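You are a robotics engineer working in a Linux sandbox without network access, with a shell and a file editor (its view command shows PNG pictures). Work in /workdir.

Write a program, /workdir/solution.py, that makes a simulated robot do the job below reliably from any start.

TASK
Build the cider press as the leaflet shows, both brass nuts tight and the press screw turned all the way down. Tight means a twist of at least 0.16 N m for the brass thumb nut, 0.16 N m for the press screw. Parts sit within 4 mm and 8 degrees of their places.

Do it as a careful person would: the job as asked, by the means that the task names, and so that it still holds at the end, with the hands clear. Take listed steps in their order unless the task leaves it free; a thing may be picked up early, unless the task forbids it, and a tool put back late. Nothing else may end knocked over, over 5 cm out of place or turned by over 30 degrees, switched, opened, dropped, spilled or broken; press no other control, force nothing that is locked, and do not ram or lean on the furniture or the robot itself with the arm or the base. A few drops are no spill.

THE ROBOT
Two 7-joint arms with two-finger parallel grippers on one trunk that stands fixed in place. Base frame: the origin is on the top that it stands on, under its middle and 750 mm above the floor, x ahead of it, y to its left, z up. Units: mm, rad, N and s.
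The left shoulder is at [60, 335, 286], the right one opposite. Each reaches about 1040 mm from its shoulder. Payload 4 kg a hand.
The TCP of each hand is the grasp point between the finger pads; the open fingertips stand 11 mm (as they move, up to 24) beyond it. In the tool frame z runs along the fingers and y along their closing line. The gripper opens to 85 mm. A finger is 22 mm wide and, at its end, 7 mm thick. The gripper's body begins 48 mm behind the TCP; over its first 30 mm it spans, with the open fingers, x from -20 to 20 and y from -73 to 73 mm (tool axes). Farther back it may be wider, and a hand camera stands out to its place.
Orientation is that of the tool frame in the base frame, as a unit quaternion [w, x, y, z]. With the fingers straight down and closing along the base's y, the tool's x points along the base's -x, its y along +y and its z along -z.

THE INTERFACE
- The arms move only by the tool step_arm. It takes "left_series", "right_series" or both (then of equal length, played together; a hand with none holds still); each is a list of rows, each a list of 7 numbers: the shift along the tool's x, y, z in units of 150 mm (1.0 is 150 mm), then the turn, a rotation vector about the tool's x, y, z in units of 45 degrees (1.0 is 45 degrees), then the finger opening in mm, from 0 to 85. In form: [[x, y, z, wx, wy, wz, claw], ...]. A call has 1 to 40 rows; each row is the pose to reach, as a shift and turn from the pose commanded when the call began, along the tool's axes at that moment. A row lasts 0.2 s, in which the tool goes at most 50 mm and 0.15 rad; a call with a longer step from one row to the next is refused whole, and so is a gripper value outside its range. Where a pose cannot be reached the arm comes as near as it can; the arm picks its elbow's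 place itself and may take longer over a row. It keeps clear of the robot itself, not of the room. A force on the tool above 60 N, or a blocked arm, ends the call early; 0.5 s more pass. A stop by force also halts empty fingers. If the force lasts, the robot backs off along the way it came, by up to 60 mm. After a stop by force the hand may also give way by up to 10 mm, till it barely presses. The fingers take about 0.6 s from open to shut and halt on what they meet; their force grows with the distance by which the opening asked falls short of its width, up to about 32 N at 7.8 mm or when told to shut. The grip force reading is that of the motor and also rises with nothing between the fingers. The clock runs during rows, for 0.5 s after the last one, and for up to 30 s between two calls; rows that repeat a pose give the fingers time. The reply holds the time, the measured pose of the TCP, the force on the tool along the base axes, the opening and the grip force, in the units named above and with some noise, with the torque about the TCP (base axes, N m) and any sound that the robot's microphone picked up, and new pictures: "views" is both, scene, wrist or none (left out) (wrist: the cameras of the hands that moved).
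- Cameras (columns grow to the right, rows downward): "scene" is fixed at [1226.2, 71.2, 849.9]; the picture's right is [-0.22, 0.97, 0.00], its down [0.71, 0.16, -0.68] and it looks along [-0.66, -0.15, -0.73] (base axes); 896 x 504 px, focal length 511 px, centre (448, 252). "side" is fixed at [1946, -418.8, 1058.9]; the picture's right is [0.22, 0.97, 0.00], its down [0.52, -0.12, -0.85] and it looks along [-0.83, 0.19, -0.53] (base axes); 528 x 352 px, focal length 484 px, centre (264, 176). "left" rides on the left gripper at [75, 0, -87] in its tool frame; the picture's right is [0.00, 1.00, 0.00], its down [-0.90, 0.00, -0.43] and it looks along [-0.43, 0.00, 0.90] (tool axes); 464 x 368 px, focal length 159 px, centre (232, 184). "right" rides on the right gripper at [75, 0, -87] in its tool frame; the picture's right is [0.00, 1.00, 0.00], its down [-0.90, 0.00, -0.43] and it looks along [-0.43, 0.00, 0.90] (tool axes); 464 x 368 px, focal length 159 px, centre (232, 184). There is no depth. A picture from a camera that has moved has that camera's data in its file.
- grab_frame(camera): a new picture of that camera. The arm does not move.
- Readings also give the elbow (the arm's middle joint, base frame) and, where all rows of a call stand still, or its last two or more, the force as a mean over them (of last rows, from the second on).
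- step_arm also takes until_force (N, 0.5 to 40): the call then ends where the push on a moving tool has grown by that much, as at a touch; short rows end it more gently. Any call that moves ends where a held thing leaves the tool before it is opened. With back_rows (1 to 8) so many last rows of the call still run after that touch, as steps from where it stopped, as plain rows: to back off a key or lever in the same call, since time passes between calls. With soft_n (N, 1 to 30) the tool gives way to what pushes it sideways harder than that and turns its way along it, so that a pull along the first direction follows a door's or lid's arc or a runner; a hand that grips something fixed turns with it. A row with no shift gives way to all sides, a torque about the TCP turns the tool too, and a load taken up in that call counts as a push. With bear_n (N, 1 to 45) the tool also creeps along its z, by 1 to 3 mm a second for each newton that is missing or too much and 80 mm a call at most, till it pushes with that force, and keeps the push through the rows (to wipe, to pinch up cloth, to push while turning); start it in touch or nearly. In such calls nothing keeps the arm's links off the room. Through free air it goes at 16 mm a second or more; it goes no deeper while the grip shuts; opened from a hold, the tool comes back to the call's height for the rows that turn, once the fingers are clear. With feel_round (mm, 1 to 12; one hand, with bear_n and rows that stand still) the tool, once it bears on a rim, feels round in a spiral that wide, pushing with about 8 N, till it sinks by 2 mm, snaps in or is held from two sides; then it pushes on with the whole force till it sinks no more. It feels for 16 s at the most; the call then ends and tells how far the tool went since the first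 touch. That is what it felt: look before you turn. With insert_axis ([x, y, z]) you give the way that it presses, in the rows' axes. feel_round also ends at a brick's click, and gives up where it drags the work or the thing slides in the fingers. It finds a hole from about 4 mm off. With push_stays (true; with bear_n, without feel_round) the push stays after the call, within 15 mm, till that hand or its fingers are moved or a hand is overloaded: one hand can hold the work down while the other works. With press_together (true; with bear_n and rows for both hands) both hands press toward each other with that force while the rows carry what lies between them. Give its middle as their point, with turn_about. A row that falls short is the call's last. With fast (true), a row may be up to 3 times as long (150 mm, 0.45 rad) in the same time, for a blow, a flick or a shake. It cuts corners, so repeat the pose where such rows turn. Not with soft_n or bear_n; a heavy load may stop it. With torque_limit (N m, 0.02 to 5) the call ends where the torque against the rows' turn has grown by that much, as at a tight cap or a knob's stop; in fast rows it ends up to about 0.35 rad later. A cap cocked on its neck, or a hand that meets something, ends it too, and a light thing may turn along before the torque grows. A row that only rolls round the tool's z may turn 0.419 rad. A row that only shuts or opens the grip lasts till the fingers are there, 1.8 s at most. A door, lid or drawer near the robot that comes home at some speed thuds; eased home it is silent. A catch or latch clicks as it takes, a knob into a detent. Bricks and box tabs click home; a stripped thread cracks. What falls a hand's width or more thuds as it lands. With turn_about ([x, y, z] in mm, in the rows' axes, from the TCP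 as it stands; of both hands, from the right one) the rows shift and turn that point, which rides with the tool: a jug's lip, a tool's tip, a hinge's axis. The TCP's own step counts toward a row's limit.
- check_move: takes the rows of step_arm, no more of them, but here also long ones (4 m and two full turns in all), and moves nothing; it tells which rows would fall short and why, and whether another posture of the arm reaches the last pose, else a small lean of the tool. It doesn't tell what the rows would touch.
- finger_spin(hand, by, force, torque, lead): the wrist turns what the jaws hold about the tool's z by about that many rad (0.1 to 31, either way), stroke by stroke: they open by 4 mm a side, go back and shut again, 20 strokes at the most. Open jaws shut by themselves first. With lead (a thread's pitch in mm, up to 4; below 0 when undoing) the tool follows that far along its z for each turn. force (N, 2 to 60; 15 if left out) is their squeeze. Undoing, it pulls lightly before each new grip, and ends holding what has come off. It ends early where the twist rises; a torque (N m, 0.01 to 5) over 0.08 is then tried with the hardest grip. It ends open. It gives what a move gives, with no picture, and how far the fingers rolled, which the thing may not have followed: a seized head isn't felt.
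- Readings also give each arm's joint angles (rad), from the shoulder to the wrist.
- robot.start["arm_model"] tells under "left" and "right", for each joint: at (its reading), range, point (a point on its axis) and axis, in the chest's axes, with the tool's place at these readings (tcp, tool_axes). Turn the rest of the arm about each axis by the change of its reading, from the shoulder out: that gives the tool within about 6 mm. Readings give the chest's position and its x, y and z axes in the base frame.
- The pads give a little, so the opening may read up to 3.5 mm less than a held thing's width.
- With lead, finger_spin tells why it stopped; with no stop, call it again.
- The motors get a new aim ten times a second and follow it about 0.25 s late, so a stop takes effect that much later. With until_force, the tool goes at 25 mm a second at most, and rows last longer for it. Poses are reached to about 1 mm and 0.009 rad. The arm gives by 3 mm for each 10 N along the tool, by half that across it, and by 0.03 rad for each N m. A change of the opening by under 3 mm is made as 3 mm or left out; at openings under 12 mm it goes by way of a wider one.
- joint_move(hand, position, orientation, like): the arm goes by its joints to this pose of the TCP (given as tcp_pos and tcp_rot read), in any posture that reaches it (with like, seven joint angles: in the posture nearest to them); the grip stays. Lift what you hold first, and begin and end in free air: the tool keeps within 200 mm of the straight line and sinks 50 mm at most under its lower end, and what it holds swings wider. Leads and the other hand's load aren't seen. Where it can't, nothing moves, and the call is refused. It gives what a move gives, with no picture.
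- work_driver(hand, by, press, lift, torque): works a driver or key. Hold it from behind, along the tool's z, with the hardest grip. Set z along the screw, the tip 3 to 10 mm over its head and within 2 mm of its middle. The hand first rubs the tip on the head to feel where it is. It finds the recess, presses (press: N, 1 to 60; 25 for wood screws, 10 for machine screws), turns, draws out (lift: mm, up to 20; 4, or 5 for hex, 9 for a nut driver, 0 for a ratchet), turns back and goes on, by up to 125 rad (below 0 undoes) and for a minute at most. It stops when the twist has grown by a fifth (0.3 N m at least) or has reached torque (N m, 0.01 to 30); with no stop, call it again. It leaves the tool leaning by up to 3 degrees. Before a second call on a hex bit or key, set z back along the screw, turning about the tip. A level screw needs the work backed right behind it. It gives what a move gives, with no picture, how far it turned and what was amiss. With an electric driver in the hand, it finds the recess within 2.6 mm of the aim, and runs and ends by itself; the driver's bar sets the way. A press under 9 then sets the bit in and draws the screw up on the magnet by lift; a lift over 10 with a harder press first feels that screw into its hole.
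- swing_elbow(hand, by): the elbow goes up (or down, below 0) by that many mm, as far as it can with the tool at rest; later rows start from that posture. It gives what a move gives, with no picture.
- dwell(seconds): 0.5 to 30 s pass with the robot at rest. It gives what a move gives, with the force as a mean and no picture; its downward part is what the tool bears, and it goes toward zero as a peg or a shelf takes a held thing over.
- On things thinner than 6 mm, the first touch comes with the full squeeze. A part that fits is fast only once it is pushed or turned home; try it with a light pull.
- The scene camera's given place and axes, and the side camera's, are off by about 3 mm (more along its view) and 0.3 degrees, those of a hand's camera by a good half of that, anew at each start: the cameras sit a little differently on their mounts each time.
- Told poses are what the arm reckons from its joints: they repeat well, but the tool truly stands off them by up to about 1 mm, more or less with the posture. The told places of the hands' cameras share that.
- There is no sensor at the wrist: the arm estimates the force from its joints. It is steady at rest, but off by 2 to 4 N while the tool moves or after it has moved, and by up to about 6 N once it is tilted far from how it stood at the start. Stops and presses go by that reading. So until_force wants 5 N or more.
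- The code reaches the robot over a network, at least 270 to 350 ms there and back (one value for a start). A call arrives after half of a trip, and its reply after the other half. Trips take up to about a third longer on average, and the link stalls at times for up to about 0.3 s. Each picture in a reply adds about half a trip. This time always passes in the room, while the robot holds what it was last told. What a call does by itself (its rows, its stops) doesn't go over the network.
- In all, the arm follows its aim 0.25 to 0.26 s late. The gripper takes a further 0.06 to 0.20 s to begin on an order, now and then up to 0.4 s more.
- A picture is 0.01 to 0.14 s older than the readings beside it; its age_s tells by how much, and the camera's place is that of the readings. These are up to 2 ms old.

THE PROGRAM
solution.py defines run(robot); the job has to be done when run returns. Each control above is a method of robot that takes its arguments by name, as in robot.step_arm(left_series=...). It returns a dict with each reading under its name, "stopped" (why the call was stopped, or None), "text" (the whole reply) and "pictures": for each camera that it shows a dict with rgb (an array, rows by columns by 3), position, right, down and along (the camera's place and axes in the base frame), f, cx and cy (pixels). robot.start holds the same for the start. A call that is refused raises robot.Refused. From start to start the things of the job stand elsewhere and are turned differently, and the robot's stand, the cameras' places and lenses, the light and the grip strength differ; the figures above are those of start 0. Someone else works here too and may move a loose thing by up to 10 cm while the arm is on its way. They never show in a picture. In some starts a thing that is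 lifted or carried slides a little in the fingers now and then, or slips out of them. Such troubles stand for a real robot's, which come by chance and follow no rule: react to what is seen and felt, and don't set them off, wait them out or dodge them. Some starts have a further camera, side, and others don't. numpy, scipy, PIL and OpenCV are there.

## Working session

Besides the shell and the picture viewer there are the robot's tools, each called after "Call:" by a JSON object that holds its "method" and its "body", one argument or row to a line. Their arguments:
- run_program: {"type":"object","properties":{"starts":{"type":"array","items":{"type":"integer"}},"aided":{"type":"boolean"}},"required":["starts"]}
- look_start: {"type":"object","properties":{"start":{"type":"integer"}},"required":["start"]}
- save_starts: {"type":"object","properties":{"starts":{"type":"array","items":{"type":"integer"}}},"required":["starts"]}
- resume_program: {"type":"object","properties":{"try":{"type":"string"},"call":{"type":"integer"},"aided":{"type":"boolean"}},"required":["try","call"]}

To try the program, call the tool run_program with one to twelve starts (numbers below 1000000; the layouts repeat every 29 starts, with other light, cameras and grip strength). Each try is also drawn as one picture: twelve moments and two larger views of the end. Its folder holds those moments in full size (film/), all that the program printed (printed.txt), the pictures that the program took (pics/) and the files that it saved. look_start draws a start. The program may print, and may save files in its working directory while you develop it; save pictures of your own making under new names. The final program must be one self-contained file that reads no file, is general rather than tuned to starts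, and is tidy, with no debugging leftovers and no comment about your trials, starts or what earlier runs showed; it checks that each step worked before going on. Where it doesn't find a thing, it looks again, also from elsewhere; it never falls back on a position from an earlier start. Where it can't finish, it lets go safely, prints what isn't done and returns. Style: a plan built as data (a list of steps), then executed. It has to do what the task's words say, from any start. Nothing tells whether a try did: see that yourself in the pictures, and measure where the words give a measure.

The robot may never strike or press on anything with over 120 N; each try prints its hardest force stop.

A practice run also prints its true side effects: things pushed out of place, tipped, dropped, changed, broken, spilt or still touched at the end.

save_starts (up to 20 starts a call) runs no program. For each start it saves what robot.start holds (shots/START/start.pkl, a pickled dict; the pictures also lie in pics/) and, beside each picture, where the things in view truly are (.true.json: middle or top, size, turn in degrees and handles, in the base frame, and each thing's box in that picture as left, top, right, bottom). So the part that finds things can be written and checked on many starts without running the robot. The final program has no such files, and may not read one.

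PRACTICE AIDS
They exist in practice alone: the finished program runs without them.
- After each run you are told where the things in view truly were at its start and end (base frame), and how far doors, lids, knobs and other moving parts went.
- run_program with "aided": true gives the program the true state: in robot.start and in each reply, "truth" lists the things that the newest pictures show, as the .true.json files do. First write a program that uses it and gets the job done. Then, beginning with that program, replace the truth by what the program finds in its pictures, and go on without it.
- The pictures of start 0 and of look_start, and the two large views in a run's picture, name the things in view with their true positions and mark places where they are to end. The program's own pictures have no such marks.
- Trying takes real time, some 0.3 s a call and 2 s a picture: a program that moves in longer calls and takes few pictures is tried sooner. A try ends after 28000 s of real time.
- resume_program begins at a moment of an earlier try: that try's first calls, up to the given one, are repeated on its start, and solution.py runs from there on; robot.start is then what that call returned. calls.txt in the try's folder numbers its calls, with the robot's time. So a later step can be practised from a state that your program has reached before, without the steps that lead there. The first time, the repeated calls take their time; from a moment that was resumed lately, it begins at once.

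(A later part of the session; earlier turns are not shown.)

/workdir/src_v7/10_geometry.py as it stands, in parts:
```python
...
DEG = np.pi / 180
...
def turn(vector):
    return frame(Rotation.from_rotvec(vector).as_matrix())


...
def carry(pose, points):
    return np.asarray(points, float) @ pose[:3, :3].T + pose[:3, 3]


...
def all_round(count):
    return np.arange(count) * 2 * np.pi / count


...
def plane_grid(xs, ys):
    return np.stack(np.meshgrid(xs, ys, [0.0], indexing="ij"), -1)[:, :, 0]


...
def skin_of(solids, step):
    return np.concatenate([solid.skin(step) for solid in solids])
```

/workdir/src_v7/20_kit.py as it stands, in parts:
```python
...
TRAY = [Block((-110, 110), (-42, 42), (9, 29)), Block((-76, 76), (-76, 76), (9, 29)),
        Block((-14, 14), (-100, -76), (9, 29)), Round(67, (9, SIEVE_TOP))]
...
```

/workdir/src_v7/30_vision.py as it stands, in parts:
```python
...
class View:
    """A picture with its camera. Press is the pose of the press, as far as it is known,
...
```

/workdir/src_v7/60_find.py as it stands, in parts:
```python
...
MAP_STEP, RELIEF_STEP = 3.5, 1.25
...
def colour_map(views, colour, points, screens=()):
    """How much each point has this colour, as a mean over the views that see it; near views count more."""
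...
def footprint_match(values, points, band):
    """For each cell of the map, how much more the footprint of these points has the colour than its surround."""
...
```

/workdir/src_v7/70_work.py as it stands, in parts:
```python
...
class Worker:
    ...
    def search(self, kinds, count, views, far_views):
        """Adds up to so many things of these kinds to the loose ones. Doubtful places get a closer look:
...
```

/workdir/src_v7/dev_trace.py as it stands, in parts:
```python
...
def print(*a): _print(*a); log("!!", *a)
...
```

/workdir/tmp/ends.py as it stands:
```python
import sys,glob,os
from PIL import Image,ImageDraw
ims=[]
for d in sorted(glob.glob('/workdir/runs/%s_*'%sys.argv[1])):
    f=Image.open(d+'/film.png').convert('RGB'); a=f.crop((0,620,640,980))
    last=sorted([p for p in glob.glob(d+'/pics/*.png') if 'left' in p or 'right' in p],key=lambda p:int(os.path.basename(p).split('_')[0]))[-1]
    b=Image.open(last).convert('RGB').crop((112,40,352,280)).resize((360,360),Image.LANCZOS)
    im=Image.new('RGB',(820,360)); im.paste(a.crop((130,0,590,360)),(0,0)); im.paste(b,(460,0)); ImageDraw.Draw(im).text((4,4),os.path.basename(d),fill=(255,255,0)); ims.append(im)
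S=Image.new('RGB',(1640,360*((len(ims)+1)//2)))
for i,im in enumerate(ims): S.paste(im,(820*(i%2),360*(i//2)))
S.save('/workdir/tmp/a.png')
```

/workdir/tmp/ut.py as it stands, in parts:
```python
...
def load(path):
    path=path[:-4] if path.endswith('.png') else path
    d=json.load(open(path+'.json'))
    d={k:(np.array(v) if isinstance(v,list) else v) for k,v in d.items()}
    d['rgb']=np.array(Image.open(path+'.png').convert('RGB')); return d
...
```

View /workdir/tmp/a.png

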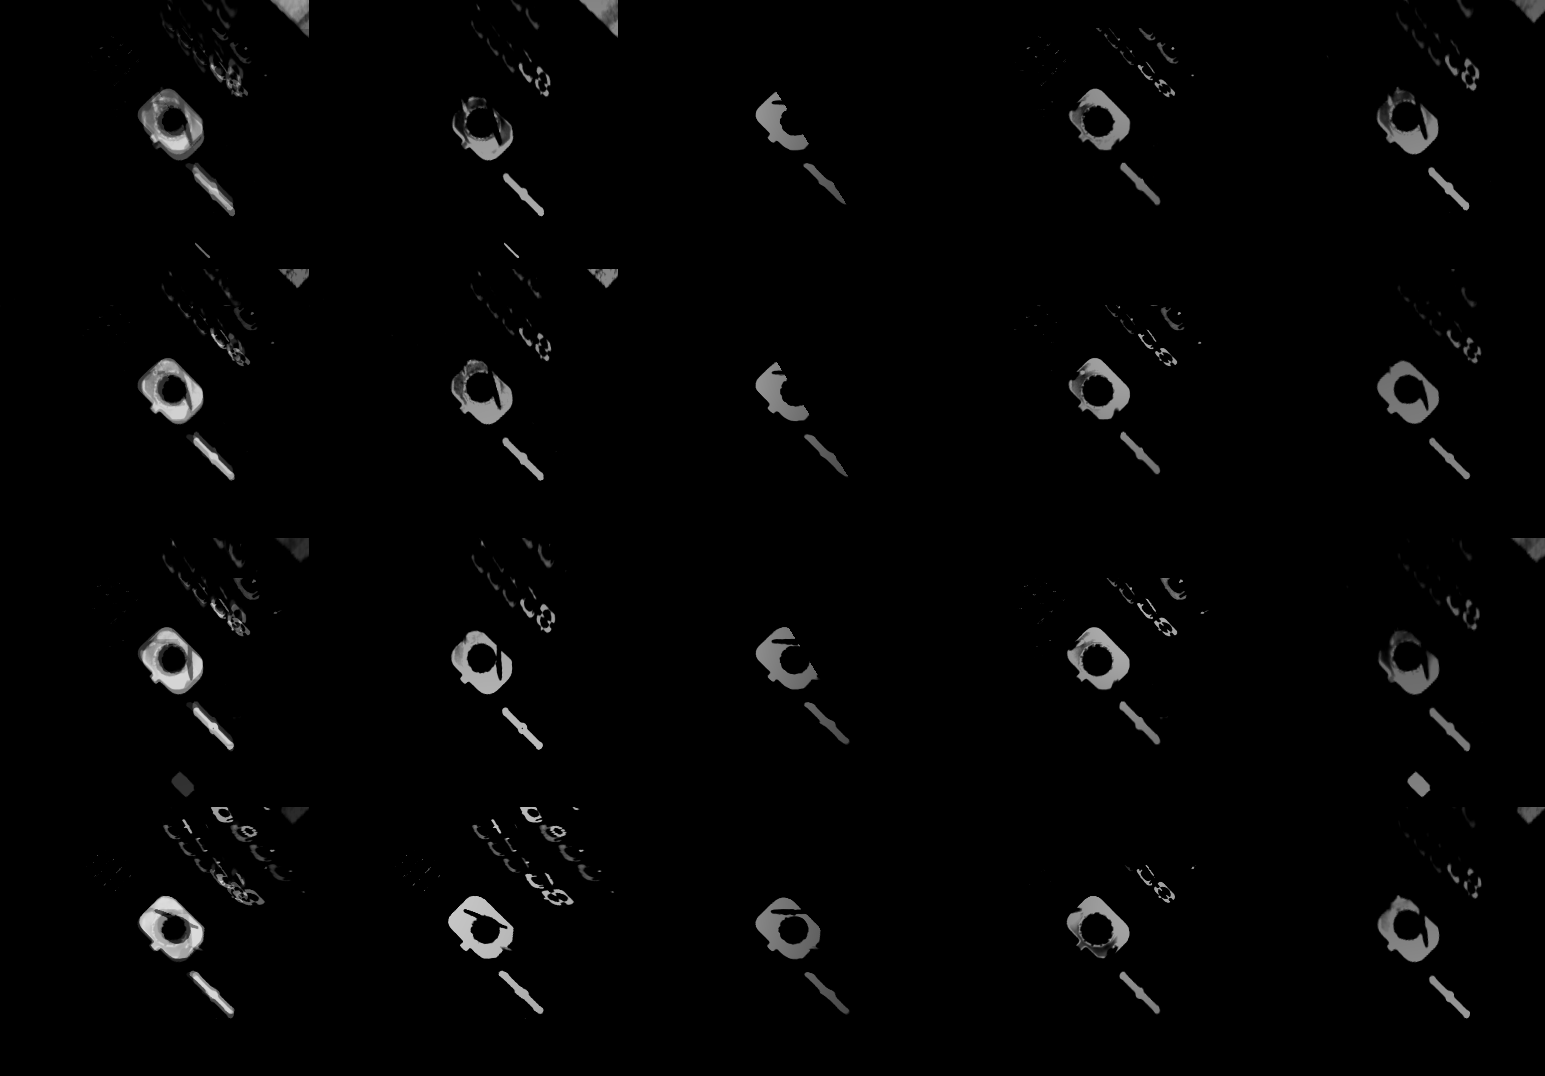

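View /workdir/tmp/b.png

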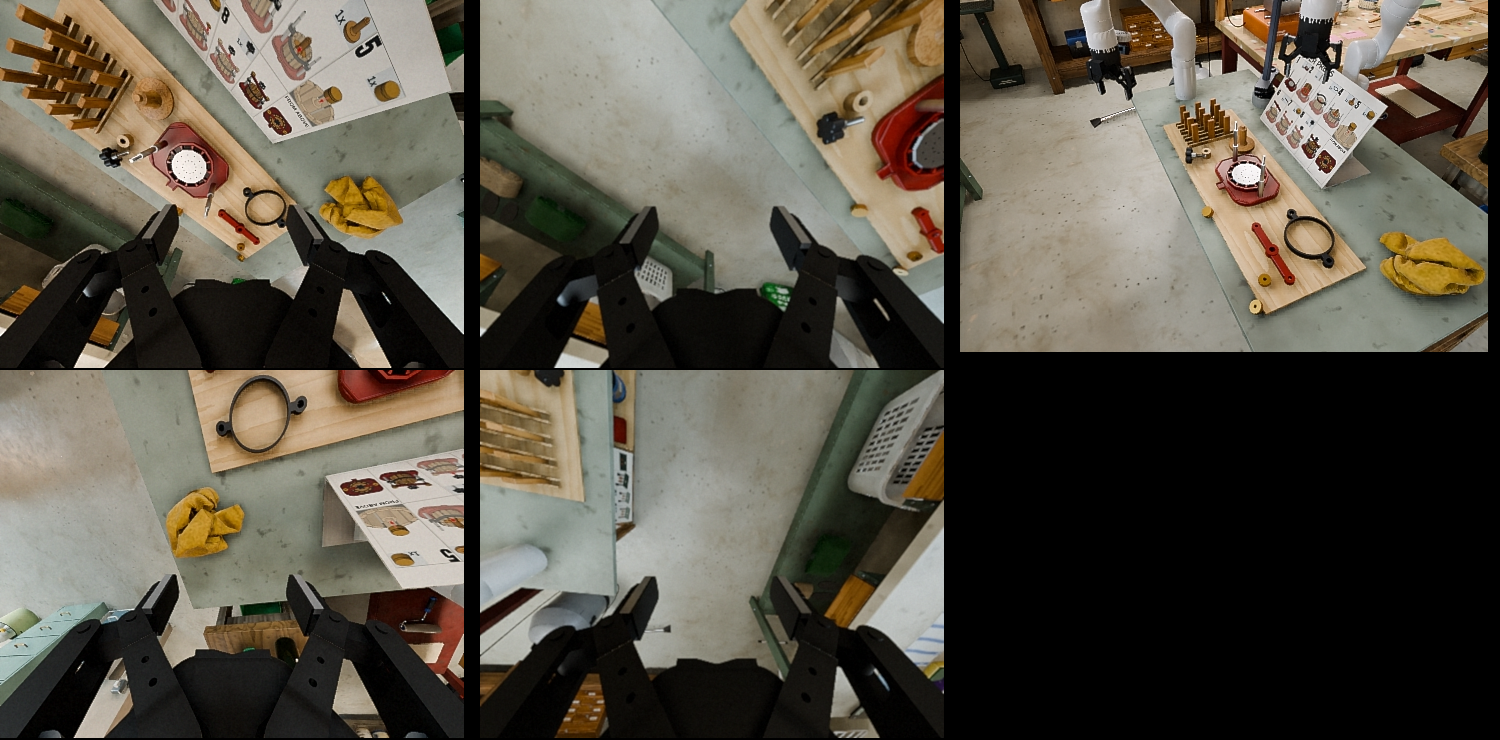

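```bash
cd /workdir/tmp; cat ../runs/037_start111/pics/000_left.json; echo; cat ut.py | head -30; grep -n "SIEVE_HOLES\|^TRAY" -A3 ../src/20_kit.py | head -30; grep -n "take_stock" -B1 -A16 ../src/80_build.py | head -90
```

```text
{"position": [337.4, 198.9, 446.3], "right": [0.0017, 1.0, -0.0009], "down": [0.9025, -0.0011, 0.4307], "along": [0.4307, -0.0016, -0.9025], "f": 158.9, "cx": 232.0, "cy": 184.0, "age_s": 0.028}
import json, numpy as np, cv2, glob, pickle
from PIL import Image, ImageDraw
def load(path):
    path=path[:-4] if path.endswith('.png') else path
    d=json.load(open(path+'.json'))
    d={k:(np.array(v) if isinstance(v,list) else v) for k,v in d.items()}
    d['rgb']=np.array(Image.open(path+'.png').convert('RGB')); return d
def ray(p,u,v):
    r=p['along']+p['right']*(u-p['cx'])/p['f']+p['down']*(v-p['cy'])/p['f']; return r/np.linalg.norm(r)
def tri(l):
    A=np.zeros((3,3));b=np.zeros(3)
    for p,u,v in l:
        r=ray(p,u,v);M=np.eye(3)-np.outer(r,r);A+=M;b+=M@p['position']
    return np.linalg.solve(A,b)
def atz(p,u,v,z):
    r=ray(p,u,v); return p['position']+r*(z-p['position'][2])/r[2]
def sheet(ims,cols,path,labels=None):
    ims=[Image.fromarray(np.asarray(i)) if not isinstance(i,Image.Image) else i for i in ims]
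    w=max(i.width for i in ims);h=max(i.height for i in ims)
    W=Image.new('RGB',(w*cols,h*((len(ims)+cols-1)//cols)))
    for k,i in enumerate(ims):
        i=i.convert('RGB')
        if labels: ImageDraw.Draw(i).text((3,3),str(labels[k]),fill=(0,255,255),font_size=16,stroke_width=1,stroke_fill=(0,0,0))
        W.paste(i,((k%cols)*w,(k//cols)*h))
    W.save(path)
48:SIEVE_HOLES = np.concatenate([circle(radius, SLOT_ANGLES, SIEVE_TOP) for radius in (18, 34)])
49-POST_PLACES = ((-86.0, 0.0), (86.0, 0.0))
50-STAND_PLACE = (-165.0, -70.0)
51-RACK_COLUMNS = (-239, -281, -323, -365)
--
55:TRAY = [Block((-110, 110), (-42, 42), (9, 29)), Block((-76, 76), (-76, 76), (9, 29)),
56-        Block((-14, 14), (-100, -76), (9, 29)), Round(67, (9, SIEVE_TOP))]
57:TRAY += [Round(36, (9, 29), at) for at in itertools.product((-74, 74), (-41, 41))]
58-POSTS = [Round(radius, z, at) for at in POST_PLACES
59-         for radius, z in ((8, (22, HOOP_SEAT)), (6, (HOOP_SEAT, BEAM_SEAT)), (4, (BEAM_SEAT, POST_TOP)))]
60-STAND = [Round(15.5, (9, 36), STAND_PLACE, bore=6.75)]
280-
281:    def take_stock(self):
282-        self.survey(self.wanted, self.get_bearings())
283-
284-    def build(self):
285:        if not any(self.attempt("take stock", self.take_stock) for _ in range(TRIES)):
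286-            return
287-        while self.to_do and self.carry_out(self.to_do[0]):
288-            self.to_do.pop(0)
289-        if self.to_do:
290-            self.attempt("let go", self.back_out)
291-        self.attempt("take the hand away", self.park)
292-
293-
294-def make_plan():
295-    """The leaflet's steps. The ring of staves is closed last on the side of the rack."""
296-    plan = []
297-    for number, slot in enumerate((0, 11, 1, 10, 2, 9, 3, 8, 5, 6, 4, 7), 1):
298-        seat = turn(Z * SLOT_ANGLES[slot]) @ shift(SLOT_RADIUS, 0, SLOT_FLOOR)
299-        plan.append(Place(f"set stave {number}", STAVE, seat, BASE, mouth=88, slack=9, most_lean=30 * DEG))
300-    plan += [Place("put the hoop over the posts", HOOP, shift(0, 0, HOOP_SEAT), BASE, mouth=89, let_go=20, slack=1),
301-             Place("put the plunger in", PLUNGER, shift(0, 0, SIEVE_TOP), BASE, mouth=73),
```

```bash
cd /workdir/tmp; cat > fp2.py <<'E'
from dv import *
import re
grid = plane_grid(np.arange(60, 1000, MAP_STEP), np.arange(-520, 560, MAP_STEP))
tray = skin_of(TRAY, 3); tray = tray[np.hypot(tray[:, 0], tray[:, 1]) > 48]
CEN=np.array([(484,11),(484,81.6),(449,46),(520,117),(520,46)])
def analyse(views):
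    red = colour_map(views, "red", grid + 28 * Z)
    yaws=all_round(120)
    M=np.array([footprint_match(red, carry(turn(Z * y), tray), 4) for y in yaws])
    k,i,j=np.unravel_index(M.argmax(),M.shape); p=grid[i,j,:2]
    far=np.linalg.norm(grid[...,:2]-p,axis=-1)>150
    flip=np.abs(((yaws-yaws[k])/DEG)%360-180)<30
    return M.max(),np.linalg.norm(CEN-p,axis=1).min(),yaws[k]/DEG,M[:,far].max(),M.max()-M[flip].max()
dirs={}
for d in sorted(glob.glob('/workdir/runs/*/pics'))+sorted(glob.glob('/workdir/shots/*/pics')):
    if re.search('/0(29|30)_',d): continue
    n=int(re.search(r'(\d+)/pics',d).group(1)); dirs[n]=d
for n in sorted(dirs)[int(sys.argv[1])::2]:
    V=[View(load(f)) for f in sorted(glob.glob(dirs[n]+'/000_*.png'))]
    if V: print(n,len(V),"best %.2f err %.1f yaw %.0f false %.2f flipmargin %.3f"%analyse(V))
E
(OMP_NUM_THREADS=1 timeout 400 python -u fp2.py 0 > f0.txt &  OMP_NUM_THREADS=1 timeout 400 python -u fp2.py 1 > f1.txt; wait); cat f0.txt f1.txt | sort -k4 -n
```

```text
111 4 best 0.36 err 0.6 yaw 42 false 0.19 flipmargin 0.024
6 4 best 0.44 err 4.7 yaw 45 false 0.20 flipmargin 0.032
12 4 best 0.45 err 5.6 yaw 45 false 0.22 flipmargin 0.033
23 4 best 0.46 err 3.9 yaw 45 false 0.15 flipmargin 0.028
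53 4 best 0.46 err 6.5 yaw 45 false 0.18 flipmargin 0.030
15 4 best 0.48 err 3.1 yaw 45 false 0.21 flipmargin 0.034
94 4 best 0.49 err 5.4 yaw 45 false 0.18 flipmargin 0.037
2 4 best 0.50 err 7.9 yaw 45 false 0.17 flipmargin 0.032
25 4 best 0.50 err 7.2 yaw 45 false 0.19 flipmargin 0.038
8 4 best 0.50 err 4.1 yaw 45 false 0.19 flipmargin 0.030
96 4 best 0.50 err 5.1 yaw 45 false 0.14 flipmargin 0.026
125 4 best 0.51 err 7.6 yaw 42 false 0.20 flipmargin 0.031
30 4 best 0.51 err 8.1 yaw 45 false 0.19 flipmargin 0.036
11 4 best 0.52 err 4.3 yaw 45 false 0.17 flipmargin 0.030
19 4 best 0.52 err 2.5 yaw 45 false 0.19 flipmargin 0.029
32 4 best 0.53 err 3.9 yaw 42 false 0.19 flipmargin 0.025
4 4 best 0.53 err 1.1 yaw 45 false 0.19 flipmargin 0.039
24 4 best 0.54 err 0.6 yaw 45 false 0.18 flipmargin 0.036
37 4 best 0.54 err 3.9 yaw 45 false 0.19 flipmargin 0.036
0 4 best 0.55 err 2.5 yaw 45 false 0.18 flipmargin 0.039
97 4 best 0.55 err 2.5 yaw 45 false 0.19 flipmargin 0.034
14 4 best 0.56 err 6.0 yaw 45 false 0.18 flipmargin 0.030
54 4 best 0.56 err 1.5 yaw 45 false 0.19 flipmargin 0.032
10 4 best 0.57 err 4.1 yaw 45 false 0.19 flipmargin 0.034
169 4 best 0.57 err 3.0 yaw 45 false 0.19 flipmargin 0.037
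5 4 best 0.57 err 1.1 yaw 45 false 0.19 flipmargin 0.036
87 4 best 0.57 err 3.2 yaw 45 false 0.19 flipmargin 0.036
18 4 best 0.58 err 4.7 yaw 45 false 0.19 flipmargin 0.037
31 4 best 0.58 err 4.1 yaw 45 false 0.17 flipmargin 0.034
1 4 best 0.59 err 7.7 yaw 45 false 0.18 flipmargin 0.038
102 4 best 0.59 err 5.1 yaw 45 false 0.20 flipmargin 0.041
13 4 best 0.59 err 1.1 yaw 45 false 0.19 flipmargin 0.039
26 4 best 0.59 err 4.5 yaw 45 false 0.16 flipmargin 0.035
27 4 best 0.59 err 2.5 yaw 45 false 0.19 flipmargin 0.037
9 4 best 0.59 err 3.1 yaw 45 false 0.16 flipmargin 0.036
93 4 best 0.59 err 3.2 yaw 45 false 0.19 flipmargin 0.035
17 4 best 0.60 err 4.7 yaw 45 false 0.19 flipmargin 0.038
105 4 best 0.61 err 1.1 yaw 45 false 0.20 flipmargin 0.036
112 4 best 0.61 err 2.0 yaw 45 false 0.19 flipmargin 0.031
16 4 best 0.61 err 3.9 yaw 45 false 0.19 flipmargin 0.041
198 4 best 0.61 err 3.9 yaw 45 false 0.18 flipmargin 0.040
22 4 best 0.61 err 3.0 yaw 45 false 0.21 flipmargin 0.039
20 4 best 0.62 err 3.2 yaw 45 false 0.18 flipmargin 0.034
7 4 best 0.62 err 1.1 yaw 45 false 0.19 flipmargin 0.033
106 4 best 0.63 err 3.2 yaw 45 false 0.19 flipmargin 0.042
28 4 best 0.63 err 3.2 yaw 45 false 0.19 flipmargin 0.038
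91 4 best 0.63 err 3.2 yaw 45 false 0.19 flipmargin 0.040
21 4 best 0.64 err 3.9 yaw 45 false 0.19 flipmargin 0.038
3 4 best 0.64 err 2.5 yaw 45 false 0.20 flipmargin 0.035
34 4 best 0.65 err 2.5 yaw 45 false 0.20 flipmargin 0.036
```

```bash
cd /workdir/tmp; sed "s/000_\*.png'))\]/000_*.png')) if 'side' not in f]/" fp2.py > fp3.py; (OMP_NUM_THREADS=1 timeout 400 python -u fp3.py 0 > f0.txt &  OMP_NUM_THREADS=1 timeout 400 python -u fp3.py 1 > f1.txt; wait); cat f0.txt f1.txt | sort -k4 -n | head -8; cat f0.txt f1.txt | sort -k10 -n | tail -5; cat f0.txt f1.txt | sort -k6 -n | tail -3; cat f0.txt f1.txt | sort -k12 -n | head -3; python ends.py 037; cat ../runs/037_start112/printed.txt; cat ../runs/037_start102/printed.txt
```

```text
111 3 best 0.33 err 7.6 yaw 39 false 0.19 flipmargin 0.016
6 3 best 0.46 err 4.7 yaw 45 false 0.20 flipmargin 0.032
94 3 best 0.47 err 5.4 yaw 45 false 0.18 flipmargin 0.035
12 3 best 0.48 err 5.6 yaw 45 false 0.22 flipmargin 0.034
2 3 best 0.48 err 7.9 yaw 45 false 0.20 flipmargin 0.031
23 3 best 0.48 err 3.2 yaw 45 false 0.14 flipmargin 0.028
53 3 best 0.48 err 10.0 yaw 45 false 0.18 flipmargin 0.030
15 3 best 0.49 err 3.1 yaw 45 false 0.20 flipmargin 0.033
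2 3 best 0.48 err 7.9 yaw 45 false 0.20 flipmargin 0.031
5 3 best 0.61 err 1.1 yaw 45 false 0.20 flipmargin 0.038
6 3 best 0.46 err 4.7 yaw 45 false 0.20 flipmargin 0.032
22 3 best 0.61 err 3.0 yaw 45 false 0.21 flipmargin 0.036
12 3 best 0.48 err 5.6 yaw 45 false 0.22 flipmargin 0.034
30 3 best 0.50 err 8.1 yaw 45 false 0.18 flipmargin 0.034
96 3 best 0.51 err 8.1 yaw 45 false 0.14 flipmargin 0.028
53 3 best 0.48 err 10.0 yaw 45 false 0.18 flipmargin 0.030
111 3 best 0.33 err 7.6 yaw 39 false 0.19 flipmargin 0.016
14 3 best 0.54 err 3.9 yaw 45 false 0.17 flipmargin 0.022
23 3 best 0.48 err 3.2 yaw 45 false 0.14 flipmargin 0.028
set stave 9: the stave slipped out of the fingers
set stave 12: no stave was found
set stave 12: the stave is no longer where it was
set stave 12: no stave was found
set stave 12: no stave was found
set stave 12: no stave was found
set stave 12: no stave was found
put nut 2 on: the nut slipped out of the fingers
put nut 2 on: the nut slipped out of the fingers
The press is built.
The press is built.
```

View /workdir/tmp/a.png

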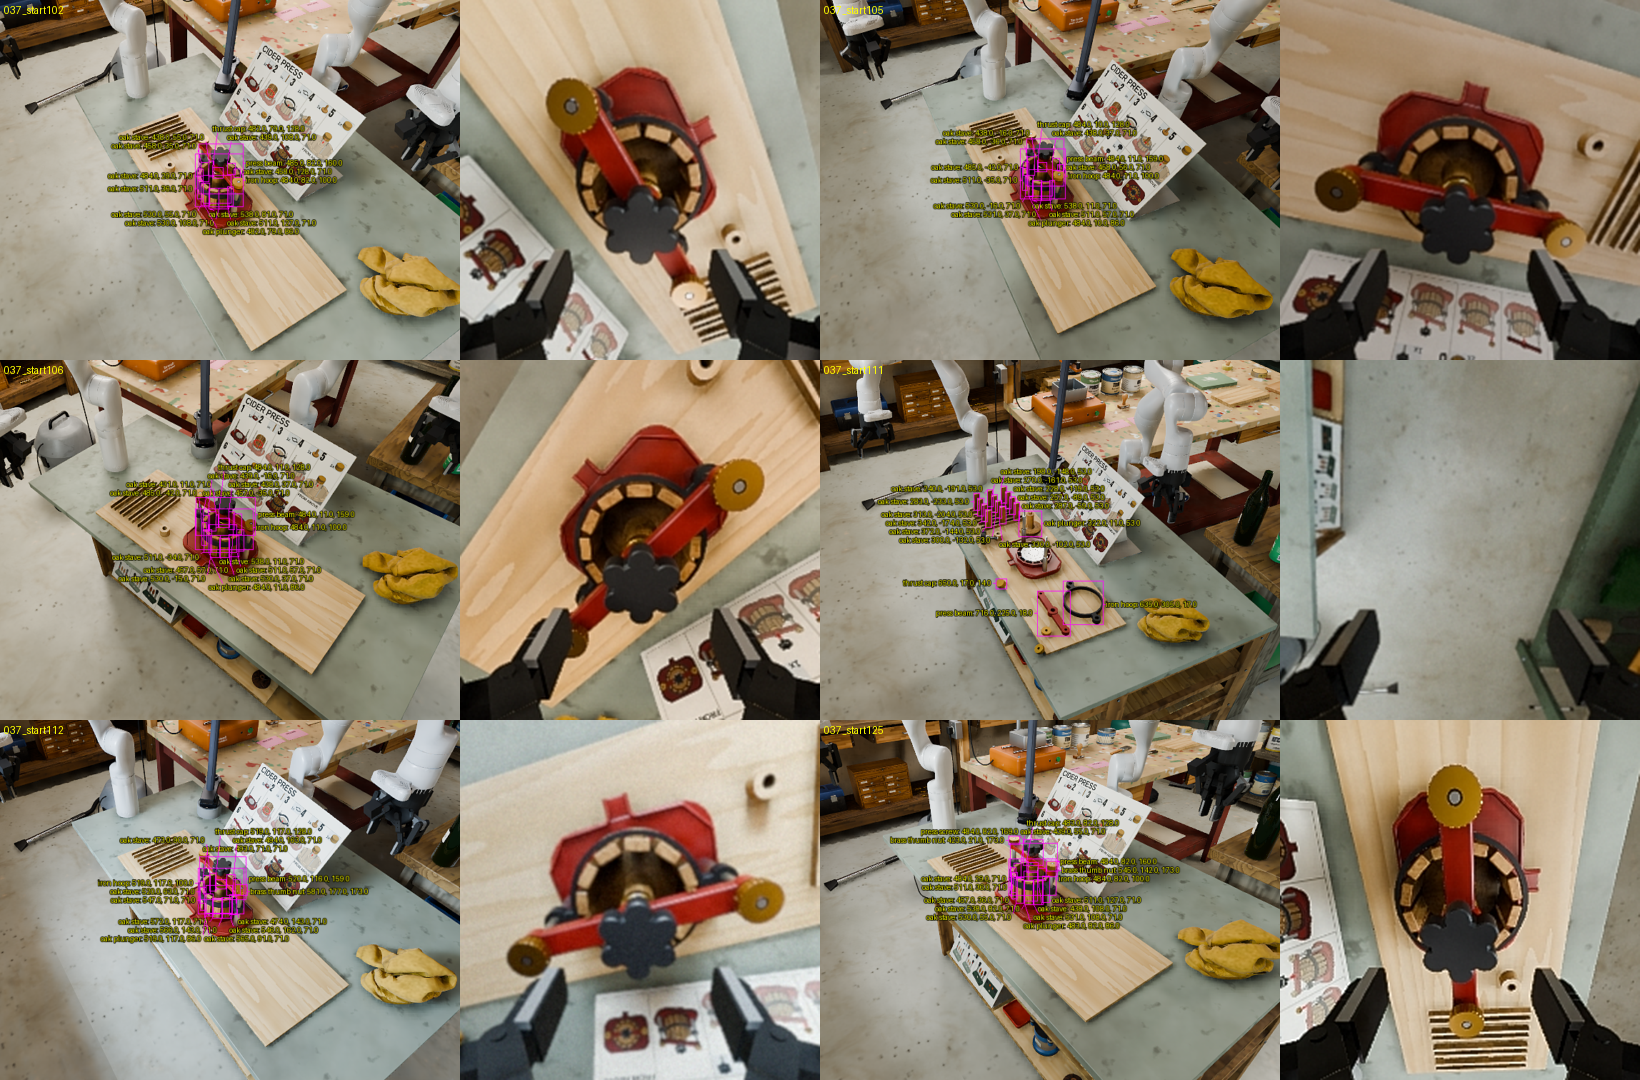

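```bash
cd /workdir; cat src/80_build.py
```

```text
# ---------------------------------------------------------------- building

HOVER = 10.0
TRIES, MOVES = 10, 5
PECKS = np.r_[circle(1.1, all_round(6)[[0, 3, 1, 4, 2, 5]]), circle(2.3, all_round(10))]

# Seat is the part's pose in the press, and guide the thing that it is sighted against. The other numbers are heights
# over the seat: where the way in begins, where the hand lets go, and how much higher it may come to a stop.
Place = namedtuple("Place", "title kind seat guide mouth let_go slack most_lean", defaults=(0.0, 5.0, MOST_LEAN))
# Seat is the part's pose when it is all the way down, and travel how far the thread takes it.
Tighten = namedtuple("Tighten", "title kind seat travel pitch torque")


class Builder(Worker):
    """Carries out the steps of a plan."""

    def __init__(self, robot, plan):
        super().__init__(robot)
        self.to_do = list(plan)

    @property
    def wanted(self):
        return [step.kind for step in self.to_do if isinstance(step, Place)]

    @property
    def ready_arms(self):
        return sorted(self.arms, key=lambda arm: arm is not self.arm)

    def examine(self, kind):
        """A loose thing of this kind. Unless the rack holds it in place, it is looked at closely from two sides."""
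        bench = self.bench
        kinds = next(kinds for kinds in LOOK_ALIKES if kind in kinds)
        things = [thing for thing in bench.loose if thing.kind in kinds]
        for thing in sorted(things, key=lambda thing: thing.kind is not kind):
            if bench.rack_place(thing.kind, thing.pose) is not None:
                return thing
            views = self.look_round(thing.core, 120 + kind.size / 2, ignore=thing)
            fit = best_of(locate(other, thing.core, views, bench, thing) for other in kinds if other in self.wanted)
            if fit.support < FAIR:
                bench.loose.remove(thing)
                raise Trouble(f"the {thing.kind.name} is no longer where it was", thing)
            thing.kind, thing.pose = fit.kind, fit.pose
            if fit.kind is kind:
                return thing
        bench.loose = [thing for thing in bench.loose if thing not in things]
        raise Trouble(f"no {kind.name} was found")

    def take_hold(self, thing, transfer):
        """Comes up to the thing, makes sure that it is still there, and shuts the fingers on it."""
        self.use(transfer.arm)
        arm = self.arm
        arm.opening = transfer.opening
        self.travel(thing.pose @ transfer.grasp @ shift(0, 0, -APPROACH))
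        if self.bench.rack_place(thing.kind, thing.pose) is None:
            fit = refit(thing.kind, thing.pose, [self.look()], self.bench, thing)
            if fit.support < FAINT:
                raise Trouble(f"the {thing.kind.name} is no longer where it was")
            thing.pose = fit.pose
        hand = thing.pose @ transfer.grasp
        arm.creep(hand @ shift(0, 0, 10 - APPROACH), hand)
        arm.grip(0)
        if not -4 < arm.width - transfer.width < (7 if thing.kind is SCREW else 3):
            arm.grip(transfer.opening)
            raise Trouble(f"the fingers did not shut on the {thing.kind.name} as they should")

    def pick_up(self, thing, transfer):
        try:
            self.take_hold(thing, transfer)
        except Trouble:
            self.bench.lost.append(thing)
            raise
        finally:
            self.bench.loose.remove(thing)
        arm = self.arm
        off = untwist(inverse(arm.pose) @ thing.pose @ transfer.grasp) * (1, 0, 1, 0, 1, 0)
        arm.load = Load(thing.kind, twist(off) @ inverse(transfer.grasp), arm.width, thing.pose)
        arm.creep(shift(0, 0, APPROACH) @ arm.aim)

    def see_load(self, view):
        """Finds how the part now sits in the fingers. The long parts may turn there, and the hoop sags."""
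        arm, kind = self.arm, self.arm.load.kind
        pads = arm.pose @ shift(0, 0, fingertip(arm.load.width) - 8)
        play = (1.5, 0.3, 1e-2, 0.03 if kind is HOOP else 1e-3, 0.02, 0.03 if kind in (HOOP, BEAM) else 1e-3)
        near, far = (refine(kind, arm.held.pose, [view], play, pivot=pads, reaches=reaches)
                     for reaches in (REACHES, (7, 5) + REACHES))
        fit = far if 0.85 * far.support > near.support else near
        if fit.support > FAINT:
            arm.load = arm.load._replace(pose=inverse(arm.pose) @ fit.pose)

    def see_guide(self, kind, view):
        """How far what the part goes onto stands from where it was taken to be."""
        bench, arm = self.bench, self.arm
        if kind is BASE:
            sighted = fit_sieve([view], bench.press, arm.mount, 5)
            return sighted[0] @ inverse(bench.press) if sighted else np.eye(4)
        guide = next(thing for thing in bench.seated if thing.kind is kind)
        fit = refine(kind, guide.pose, [view], LEVEL_PLAY, bench.screens(guide) + [arm.held])
        return fit.pose @ inverse(guide.pose) if fit.support > FAINT else np.eye(4)

    def work_in(self, goal, low_enough):
        """Lowers the part to its goal; where it meets a rim, tries a little to each side.
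        Tells whether it got there."""
        arm = self.arm
        hand = goal @ inverse(arm.load.pose)
        offset, lowest = np.zeros(3), np.inf
        arm.creep(shift(0, 0, arm.aim[2, 3] - hand[2, 3] - 3) @ hand)
        while True:
            arm.feel(shift(offset - 6 * Z) @ hand)
            height = arm.pose[2, 3] - hand[2, 3]
            if height < low_enough:
                return True
            if height < lowest - 2.5:
                lowest, offsets = height, iter(offset + PECKS)
            backed_off = shift(offset + (height + 4) * Z) @ hand
            offset = next(offsets, None)
            if offset is None:
                return False
            arm.run_through(arm.path([backed_off, shift(offset + (height + 4) * Z) @ hand], 4.0))

    def let_go(self):
        arm = self.arm
        width, arm.load = arm.load.width, None
        arm.grip(width + LET_GO_BY)
        arm.creep(arm.aim @ shift(0, 0, -APPROACH))

    def set_down(self, goal):
        """Puts the part down on the bench."""
        arm = self.arm
        self.travel(shift(0, 0, APPROACH) @ goal @ inverse(arm.load.pose))
        self.see_load(self.look())
        self.work_in(goal, 10.0)
        self.bench.loose.insert(0, Thing(arm.load.kind, goal))
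        self.let_go()

    def drag(self, thing, arm, hand, step):
        """Slides the thing along under the shut fingertips."""
        self.use(arm)
        arm.opening = 0.0
        self.travel(shift(0, 0, APPROACH) @ hand)
        arm.feel(shift(0, 0, -5) @ hand)
        pressed = shift(0, 0, -2.5) @ arm.aim
        manner = {"until_force": 30} if lean_of(hand) > DEG else {"bear_n": 8}
        arm.play(arm.path([pressed, step @ pressed], 6.0), **manner)
        thing.pose = step @ thing.pose
        arm.creep(shift(0, 0, APPROACH) @ arm.aim)

    def move_aside(self, thing, plan_finish):
        """Brings a thing that lies awkwardly to where it is easier to take."""
        transfer = plan_regrasp(thing, plan_finish, self.bench, self.ready_arms)
        if transfer:
            self.pick_up(thing, transfer)
            self.set_down(transfer.goal)
            return
        drag = plan_drag(thing, self.bench, self.ready_arms)
        if not drag:
            self.bench.loose.sort(key=lambda other: other is thing)
            raise Trouble(f"there is no way to take the {thing.kind.name}")
        self.drag(thing, *drag)

    def fetch(self, step):
        """Picks up a part so that it can go on its seat, and gives the goal there."""
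        def plan_finish(thing, bench):
            goals = shift(0, 0, step.let_go) @ bench.press @ step.seat @ step.kind.fits
            return plan_transfer(thing, goals, bench, self.ready_arms, step.most_lean, step.mouth - step.let_go + HOVER)

        for _ in range(MOVES):
            thing = self.examine(step.kind)
            transfer = plan_finish(thing, self.bench)
            if transfer:
                self.pick_up(thing, transfer)
                return transfer.goal
            self.move_aside(thing, plan_finish)
        raise Trouble(f"the {step.kind.name} could not be stood upright")

    def see_seated(self, thing, views, rises=(0,)):
        """The best fit of a part on its seat or this far above it, however it is turned."""
        screens = self.bench.screens(thing)
        spins = (0, 20 * DEG, -20 * DEG) if thing.kind is SCREW else (0,)
        play = (1.5, 1.5, 1e-3 if len(views) == 1 else 2, 0.01, 0.01, 0.1)
        return best_of(refine(thing.kind, shift(0, 0, rise) @ thing.pose @ turn(Z * spin), views, play, screens)
                       for rise in rises for spin in spins)

    def check_seat(self, thing, least=FAIR):
        """Makes sure that the pictures show the part on its seat: from where the hand is, else from two more sides."""
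        def agrees(fit):
            return fit.support > least and np.linalg.norm(carry(fit.pose, thing.kind.core) - thing.core) < 4

        views = [self.look()]
        if agrees(self.see_seated(thing, views)):
            return
        for _ in range(2):
            views.append(self.look_at(thing.top, 150, views, ignore=thing))
        if not agrees(self.see_seated(thing, views, np.arange(0, 25, 4))):
            raise Trouble(f"the {thing.kind.name} is not on its seat")

    def place(self, step):
        """Fetches a part and puts it on its seat."""
        goal = self.fetch(step)
        arm = self.arm
        self.travel(shift(0, 0, step.mouth - step.let_go + HOVER) @ goal @ inverse(arm.load.pose))
        view = self.look()
        self.see_load(view)
        if not self.work_in(self.see_guide(step.guide, view) @ goal, step.slack):
            raise Trouble(f"the {step.kind.name} does not go in")
        with self.bench.presume_seated(Thing(step.kind, shift(0, 0, -step.let_go) @ goal)) as thing:
            self.let_go()
            self.check_seat(thing)

    def fell_into_place(self, step):
        """Whether a part that was lost right over its seat has dropped onto it."""
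        bench, thing = self.bench, Thing(step.kind, self.bench.press @ step.seat)
        for lost in bench.lost:
            if lost.kind is step.kind and np.linalg.norm((lost.core - thing.core)[:2]) < 30:
                bench.lost.remove(lost)
                with contextlib.suppress(Trouble), bench.presume_seated(thing):
                    self.check_seat(thing, CLEAR)
                return thing in bench.seated
        return False

    def tighten(self, step):
        """Turns a part down its thread until it resists with the torque asked."""
        bench = self.bench
        seat = bench.press @ step.seat
        thing = min((thing for thing in bench.seated if thing.kind is step.kind),
                    key=lambda thing: np.linalg.norm(thing.pose[:3, 3] - seat[:3, 3]))
        transfer = plan_transfer(thing, thing.pose @ step.kind.twins, bench, self.ready_arms, 0.0)
        if not transfer:
            raise Trouble(f"there is no way to take the {step.kind.name}")
        self.take_hold(thing, transfer)
        arm = self.arm
        arm.feel(shift(0, 0, -4) @ arm.aim, 6)
        start = arm.pose[2, 3]
        while True:
            arm.follow(self.robot.finger_spin(hand=arm.side, by=31, force=15, torque=step.torque, lead=step.pitch))
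            if arm.reply["stopped"] or start - arm.pose[2, 3] > step.travel + 5:
                break
        outcome, arm.opening = arm.reply["stopped"], arm.width
        arm.creep(shift(0, 0, APPROACH) @ arm.aim)
        if "torque" not in (outcome or ""):
            raise Trouble(f"the {step.kind.name} did not get tight")
        thing.pose = frame(thing.pose[:3, :3], seat[:3, 3])
        self.check_seat(thing)

    def back_out(self):
        """Lifts the hand clear, and puts down what it holds where that came from, to be looked for anew."""
        arm = self.arm
        way_up = arm.path([arm.raised(arm.aim, arm.aim[2, 3] + APPROACH)], 8.0)
        self.attempt("lift the hand", lambda: arm.play(way_up, until_force=25))
        if arm.is_tangled():
            self.park()
        if arm.load:
            self.set_down(arm.load.origin)
            self.bench.lost.append(self.bench.loose.pop(0))

    def attempt(self, title, action, *arguments):
        """Does the action; on trouble, tells of it. Gives whether all went well."""
        try:
            action(*arguments)
        except (Trouble, self.robot.Refused) as trouble:
            print(f"{title}: {trouble}")
            if isinstance(trouble, Trouble) and trouble.lost:
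                self.bench.lost.append(trouble.lost)
            return False
        return True

    def do(self, step):
        (self.place if isinstance(step, Place) else self.tighten)(step)

    def do_again(self, step):
        self.back_out()
        if not (isinstance(step, Place) and self.fell_into_place(step)):
            self.survey(self.wanted)
            self.do(step)

    def carry_out(self, step):
        """Tries a step several times, looking round anew in between. Tells whether it was done."""
        return any(self.attempt(step.title, action, step) for action in [self.do] + [self.do_again] * (TRIES - 1))

    def take_stock(self):
        self.survey(self.wanted, self.get_bearings())

    def build(self):
        if not any(self.attempt("take stock", self.take_stock) for _ in range(TRIES)):
            return
        while self.to_do and self.carry_out(self.to_do[0]):
            self.to_do.pop(0)
        if self.to_do:
            self.attempt("let go", self.back_out)
        self.attempt("take the hand away", self.park)


def make_plan():
    """The leaflet's steps. The ring of staves is closed last on the side of the rack."""
    plan = []
    for number, slot in enumerate((0, 11, 1, 10, 2, 9, 3, 8, 5, 6, 4, 7), 1):
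        seat = turn(Z * SLOT_ANGLES[slot]) @ shift(SLOT_RADIUS, 0, SLOT_FLOOR)
        plan.append(Place(f"set stave {number}", STAVE, seat, BASE, mouth=88, slack=9, most_lean=30 * DEG))
    plan += [Place("put the hoop over the posts", HOOP, shift(0, 0, HOOP_SEAT), BASE, mouth=89, let_go=20, slack=1),
             Place("put the plunger in", PLUNGER, shift(0, 0, SIEVE_TOP), BASE, mouth=73),
             Place("put the cap on the plunger", CAP, shift(0, 0, 120), PLUNGER, mouth=10),
             Place("put the beam on the posts", BEAM, shift(0, 0, BEAM_SEAT), HOOP, mouth=30)]
    for number, post in enumerate(POST_PLACES, 1):
        plan += [Place(f"put nut {number} on", NUT, shift(*post, 172.5), BEAM, mouth=8.5, slack=4.5, most_lean=0),
                 Tighten(f"tighten nut {number}", NUT, shift(*post, 165), travel=9, pitch=1.25, torque=0.3)]
    return plan + [Place("put the screw into the beam", SCREW, shift(0, 0, 145), BEAM, mouth=24, slack=6),
                   Tighten("turn the screw down", SCREW, shift(0, 0, 137), travel=9, pitch=1.5, torque=0.3)]


def run(robot):
    builder = Builder(robot, make_plan())
    builder.build()
    print("Not done: " + "; ".join(step.title for step in builder.to_do) if builder.to_do else "The press is built.")
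```

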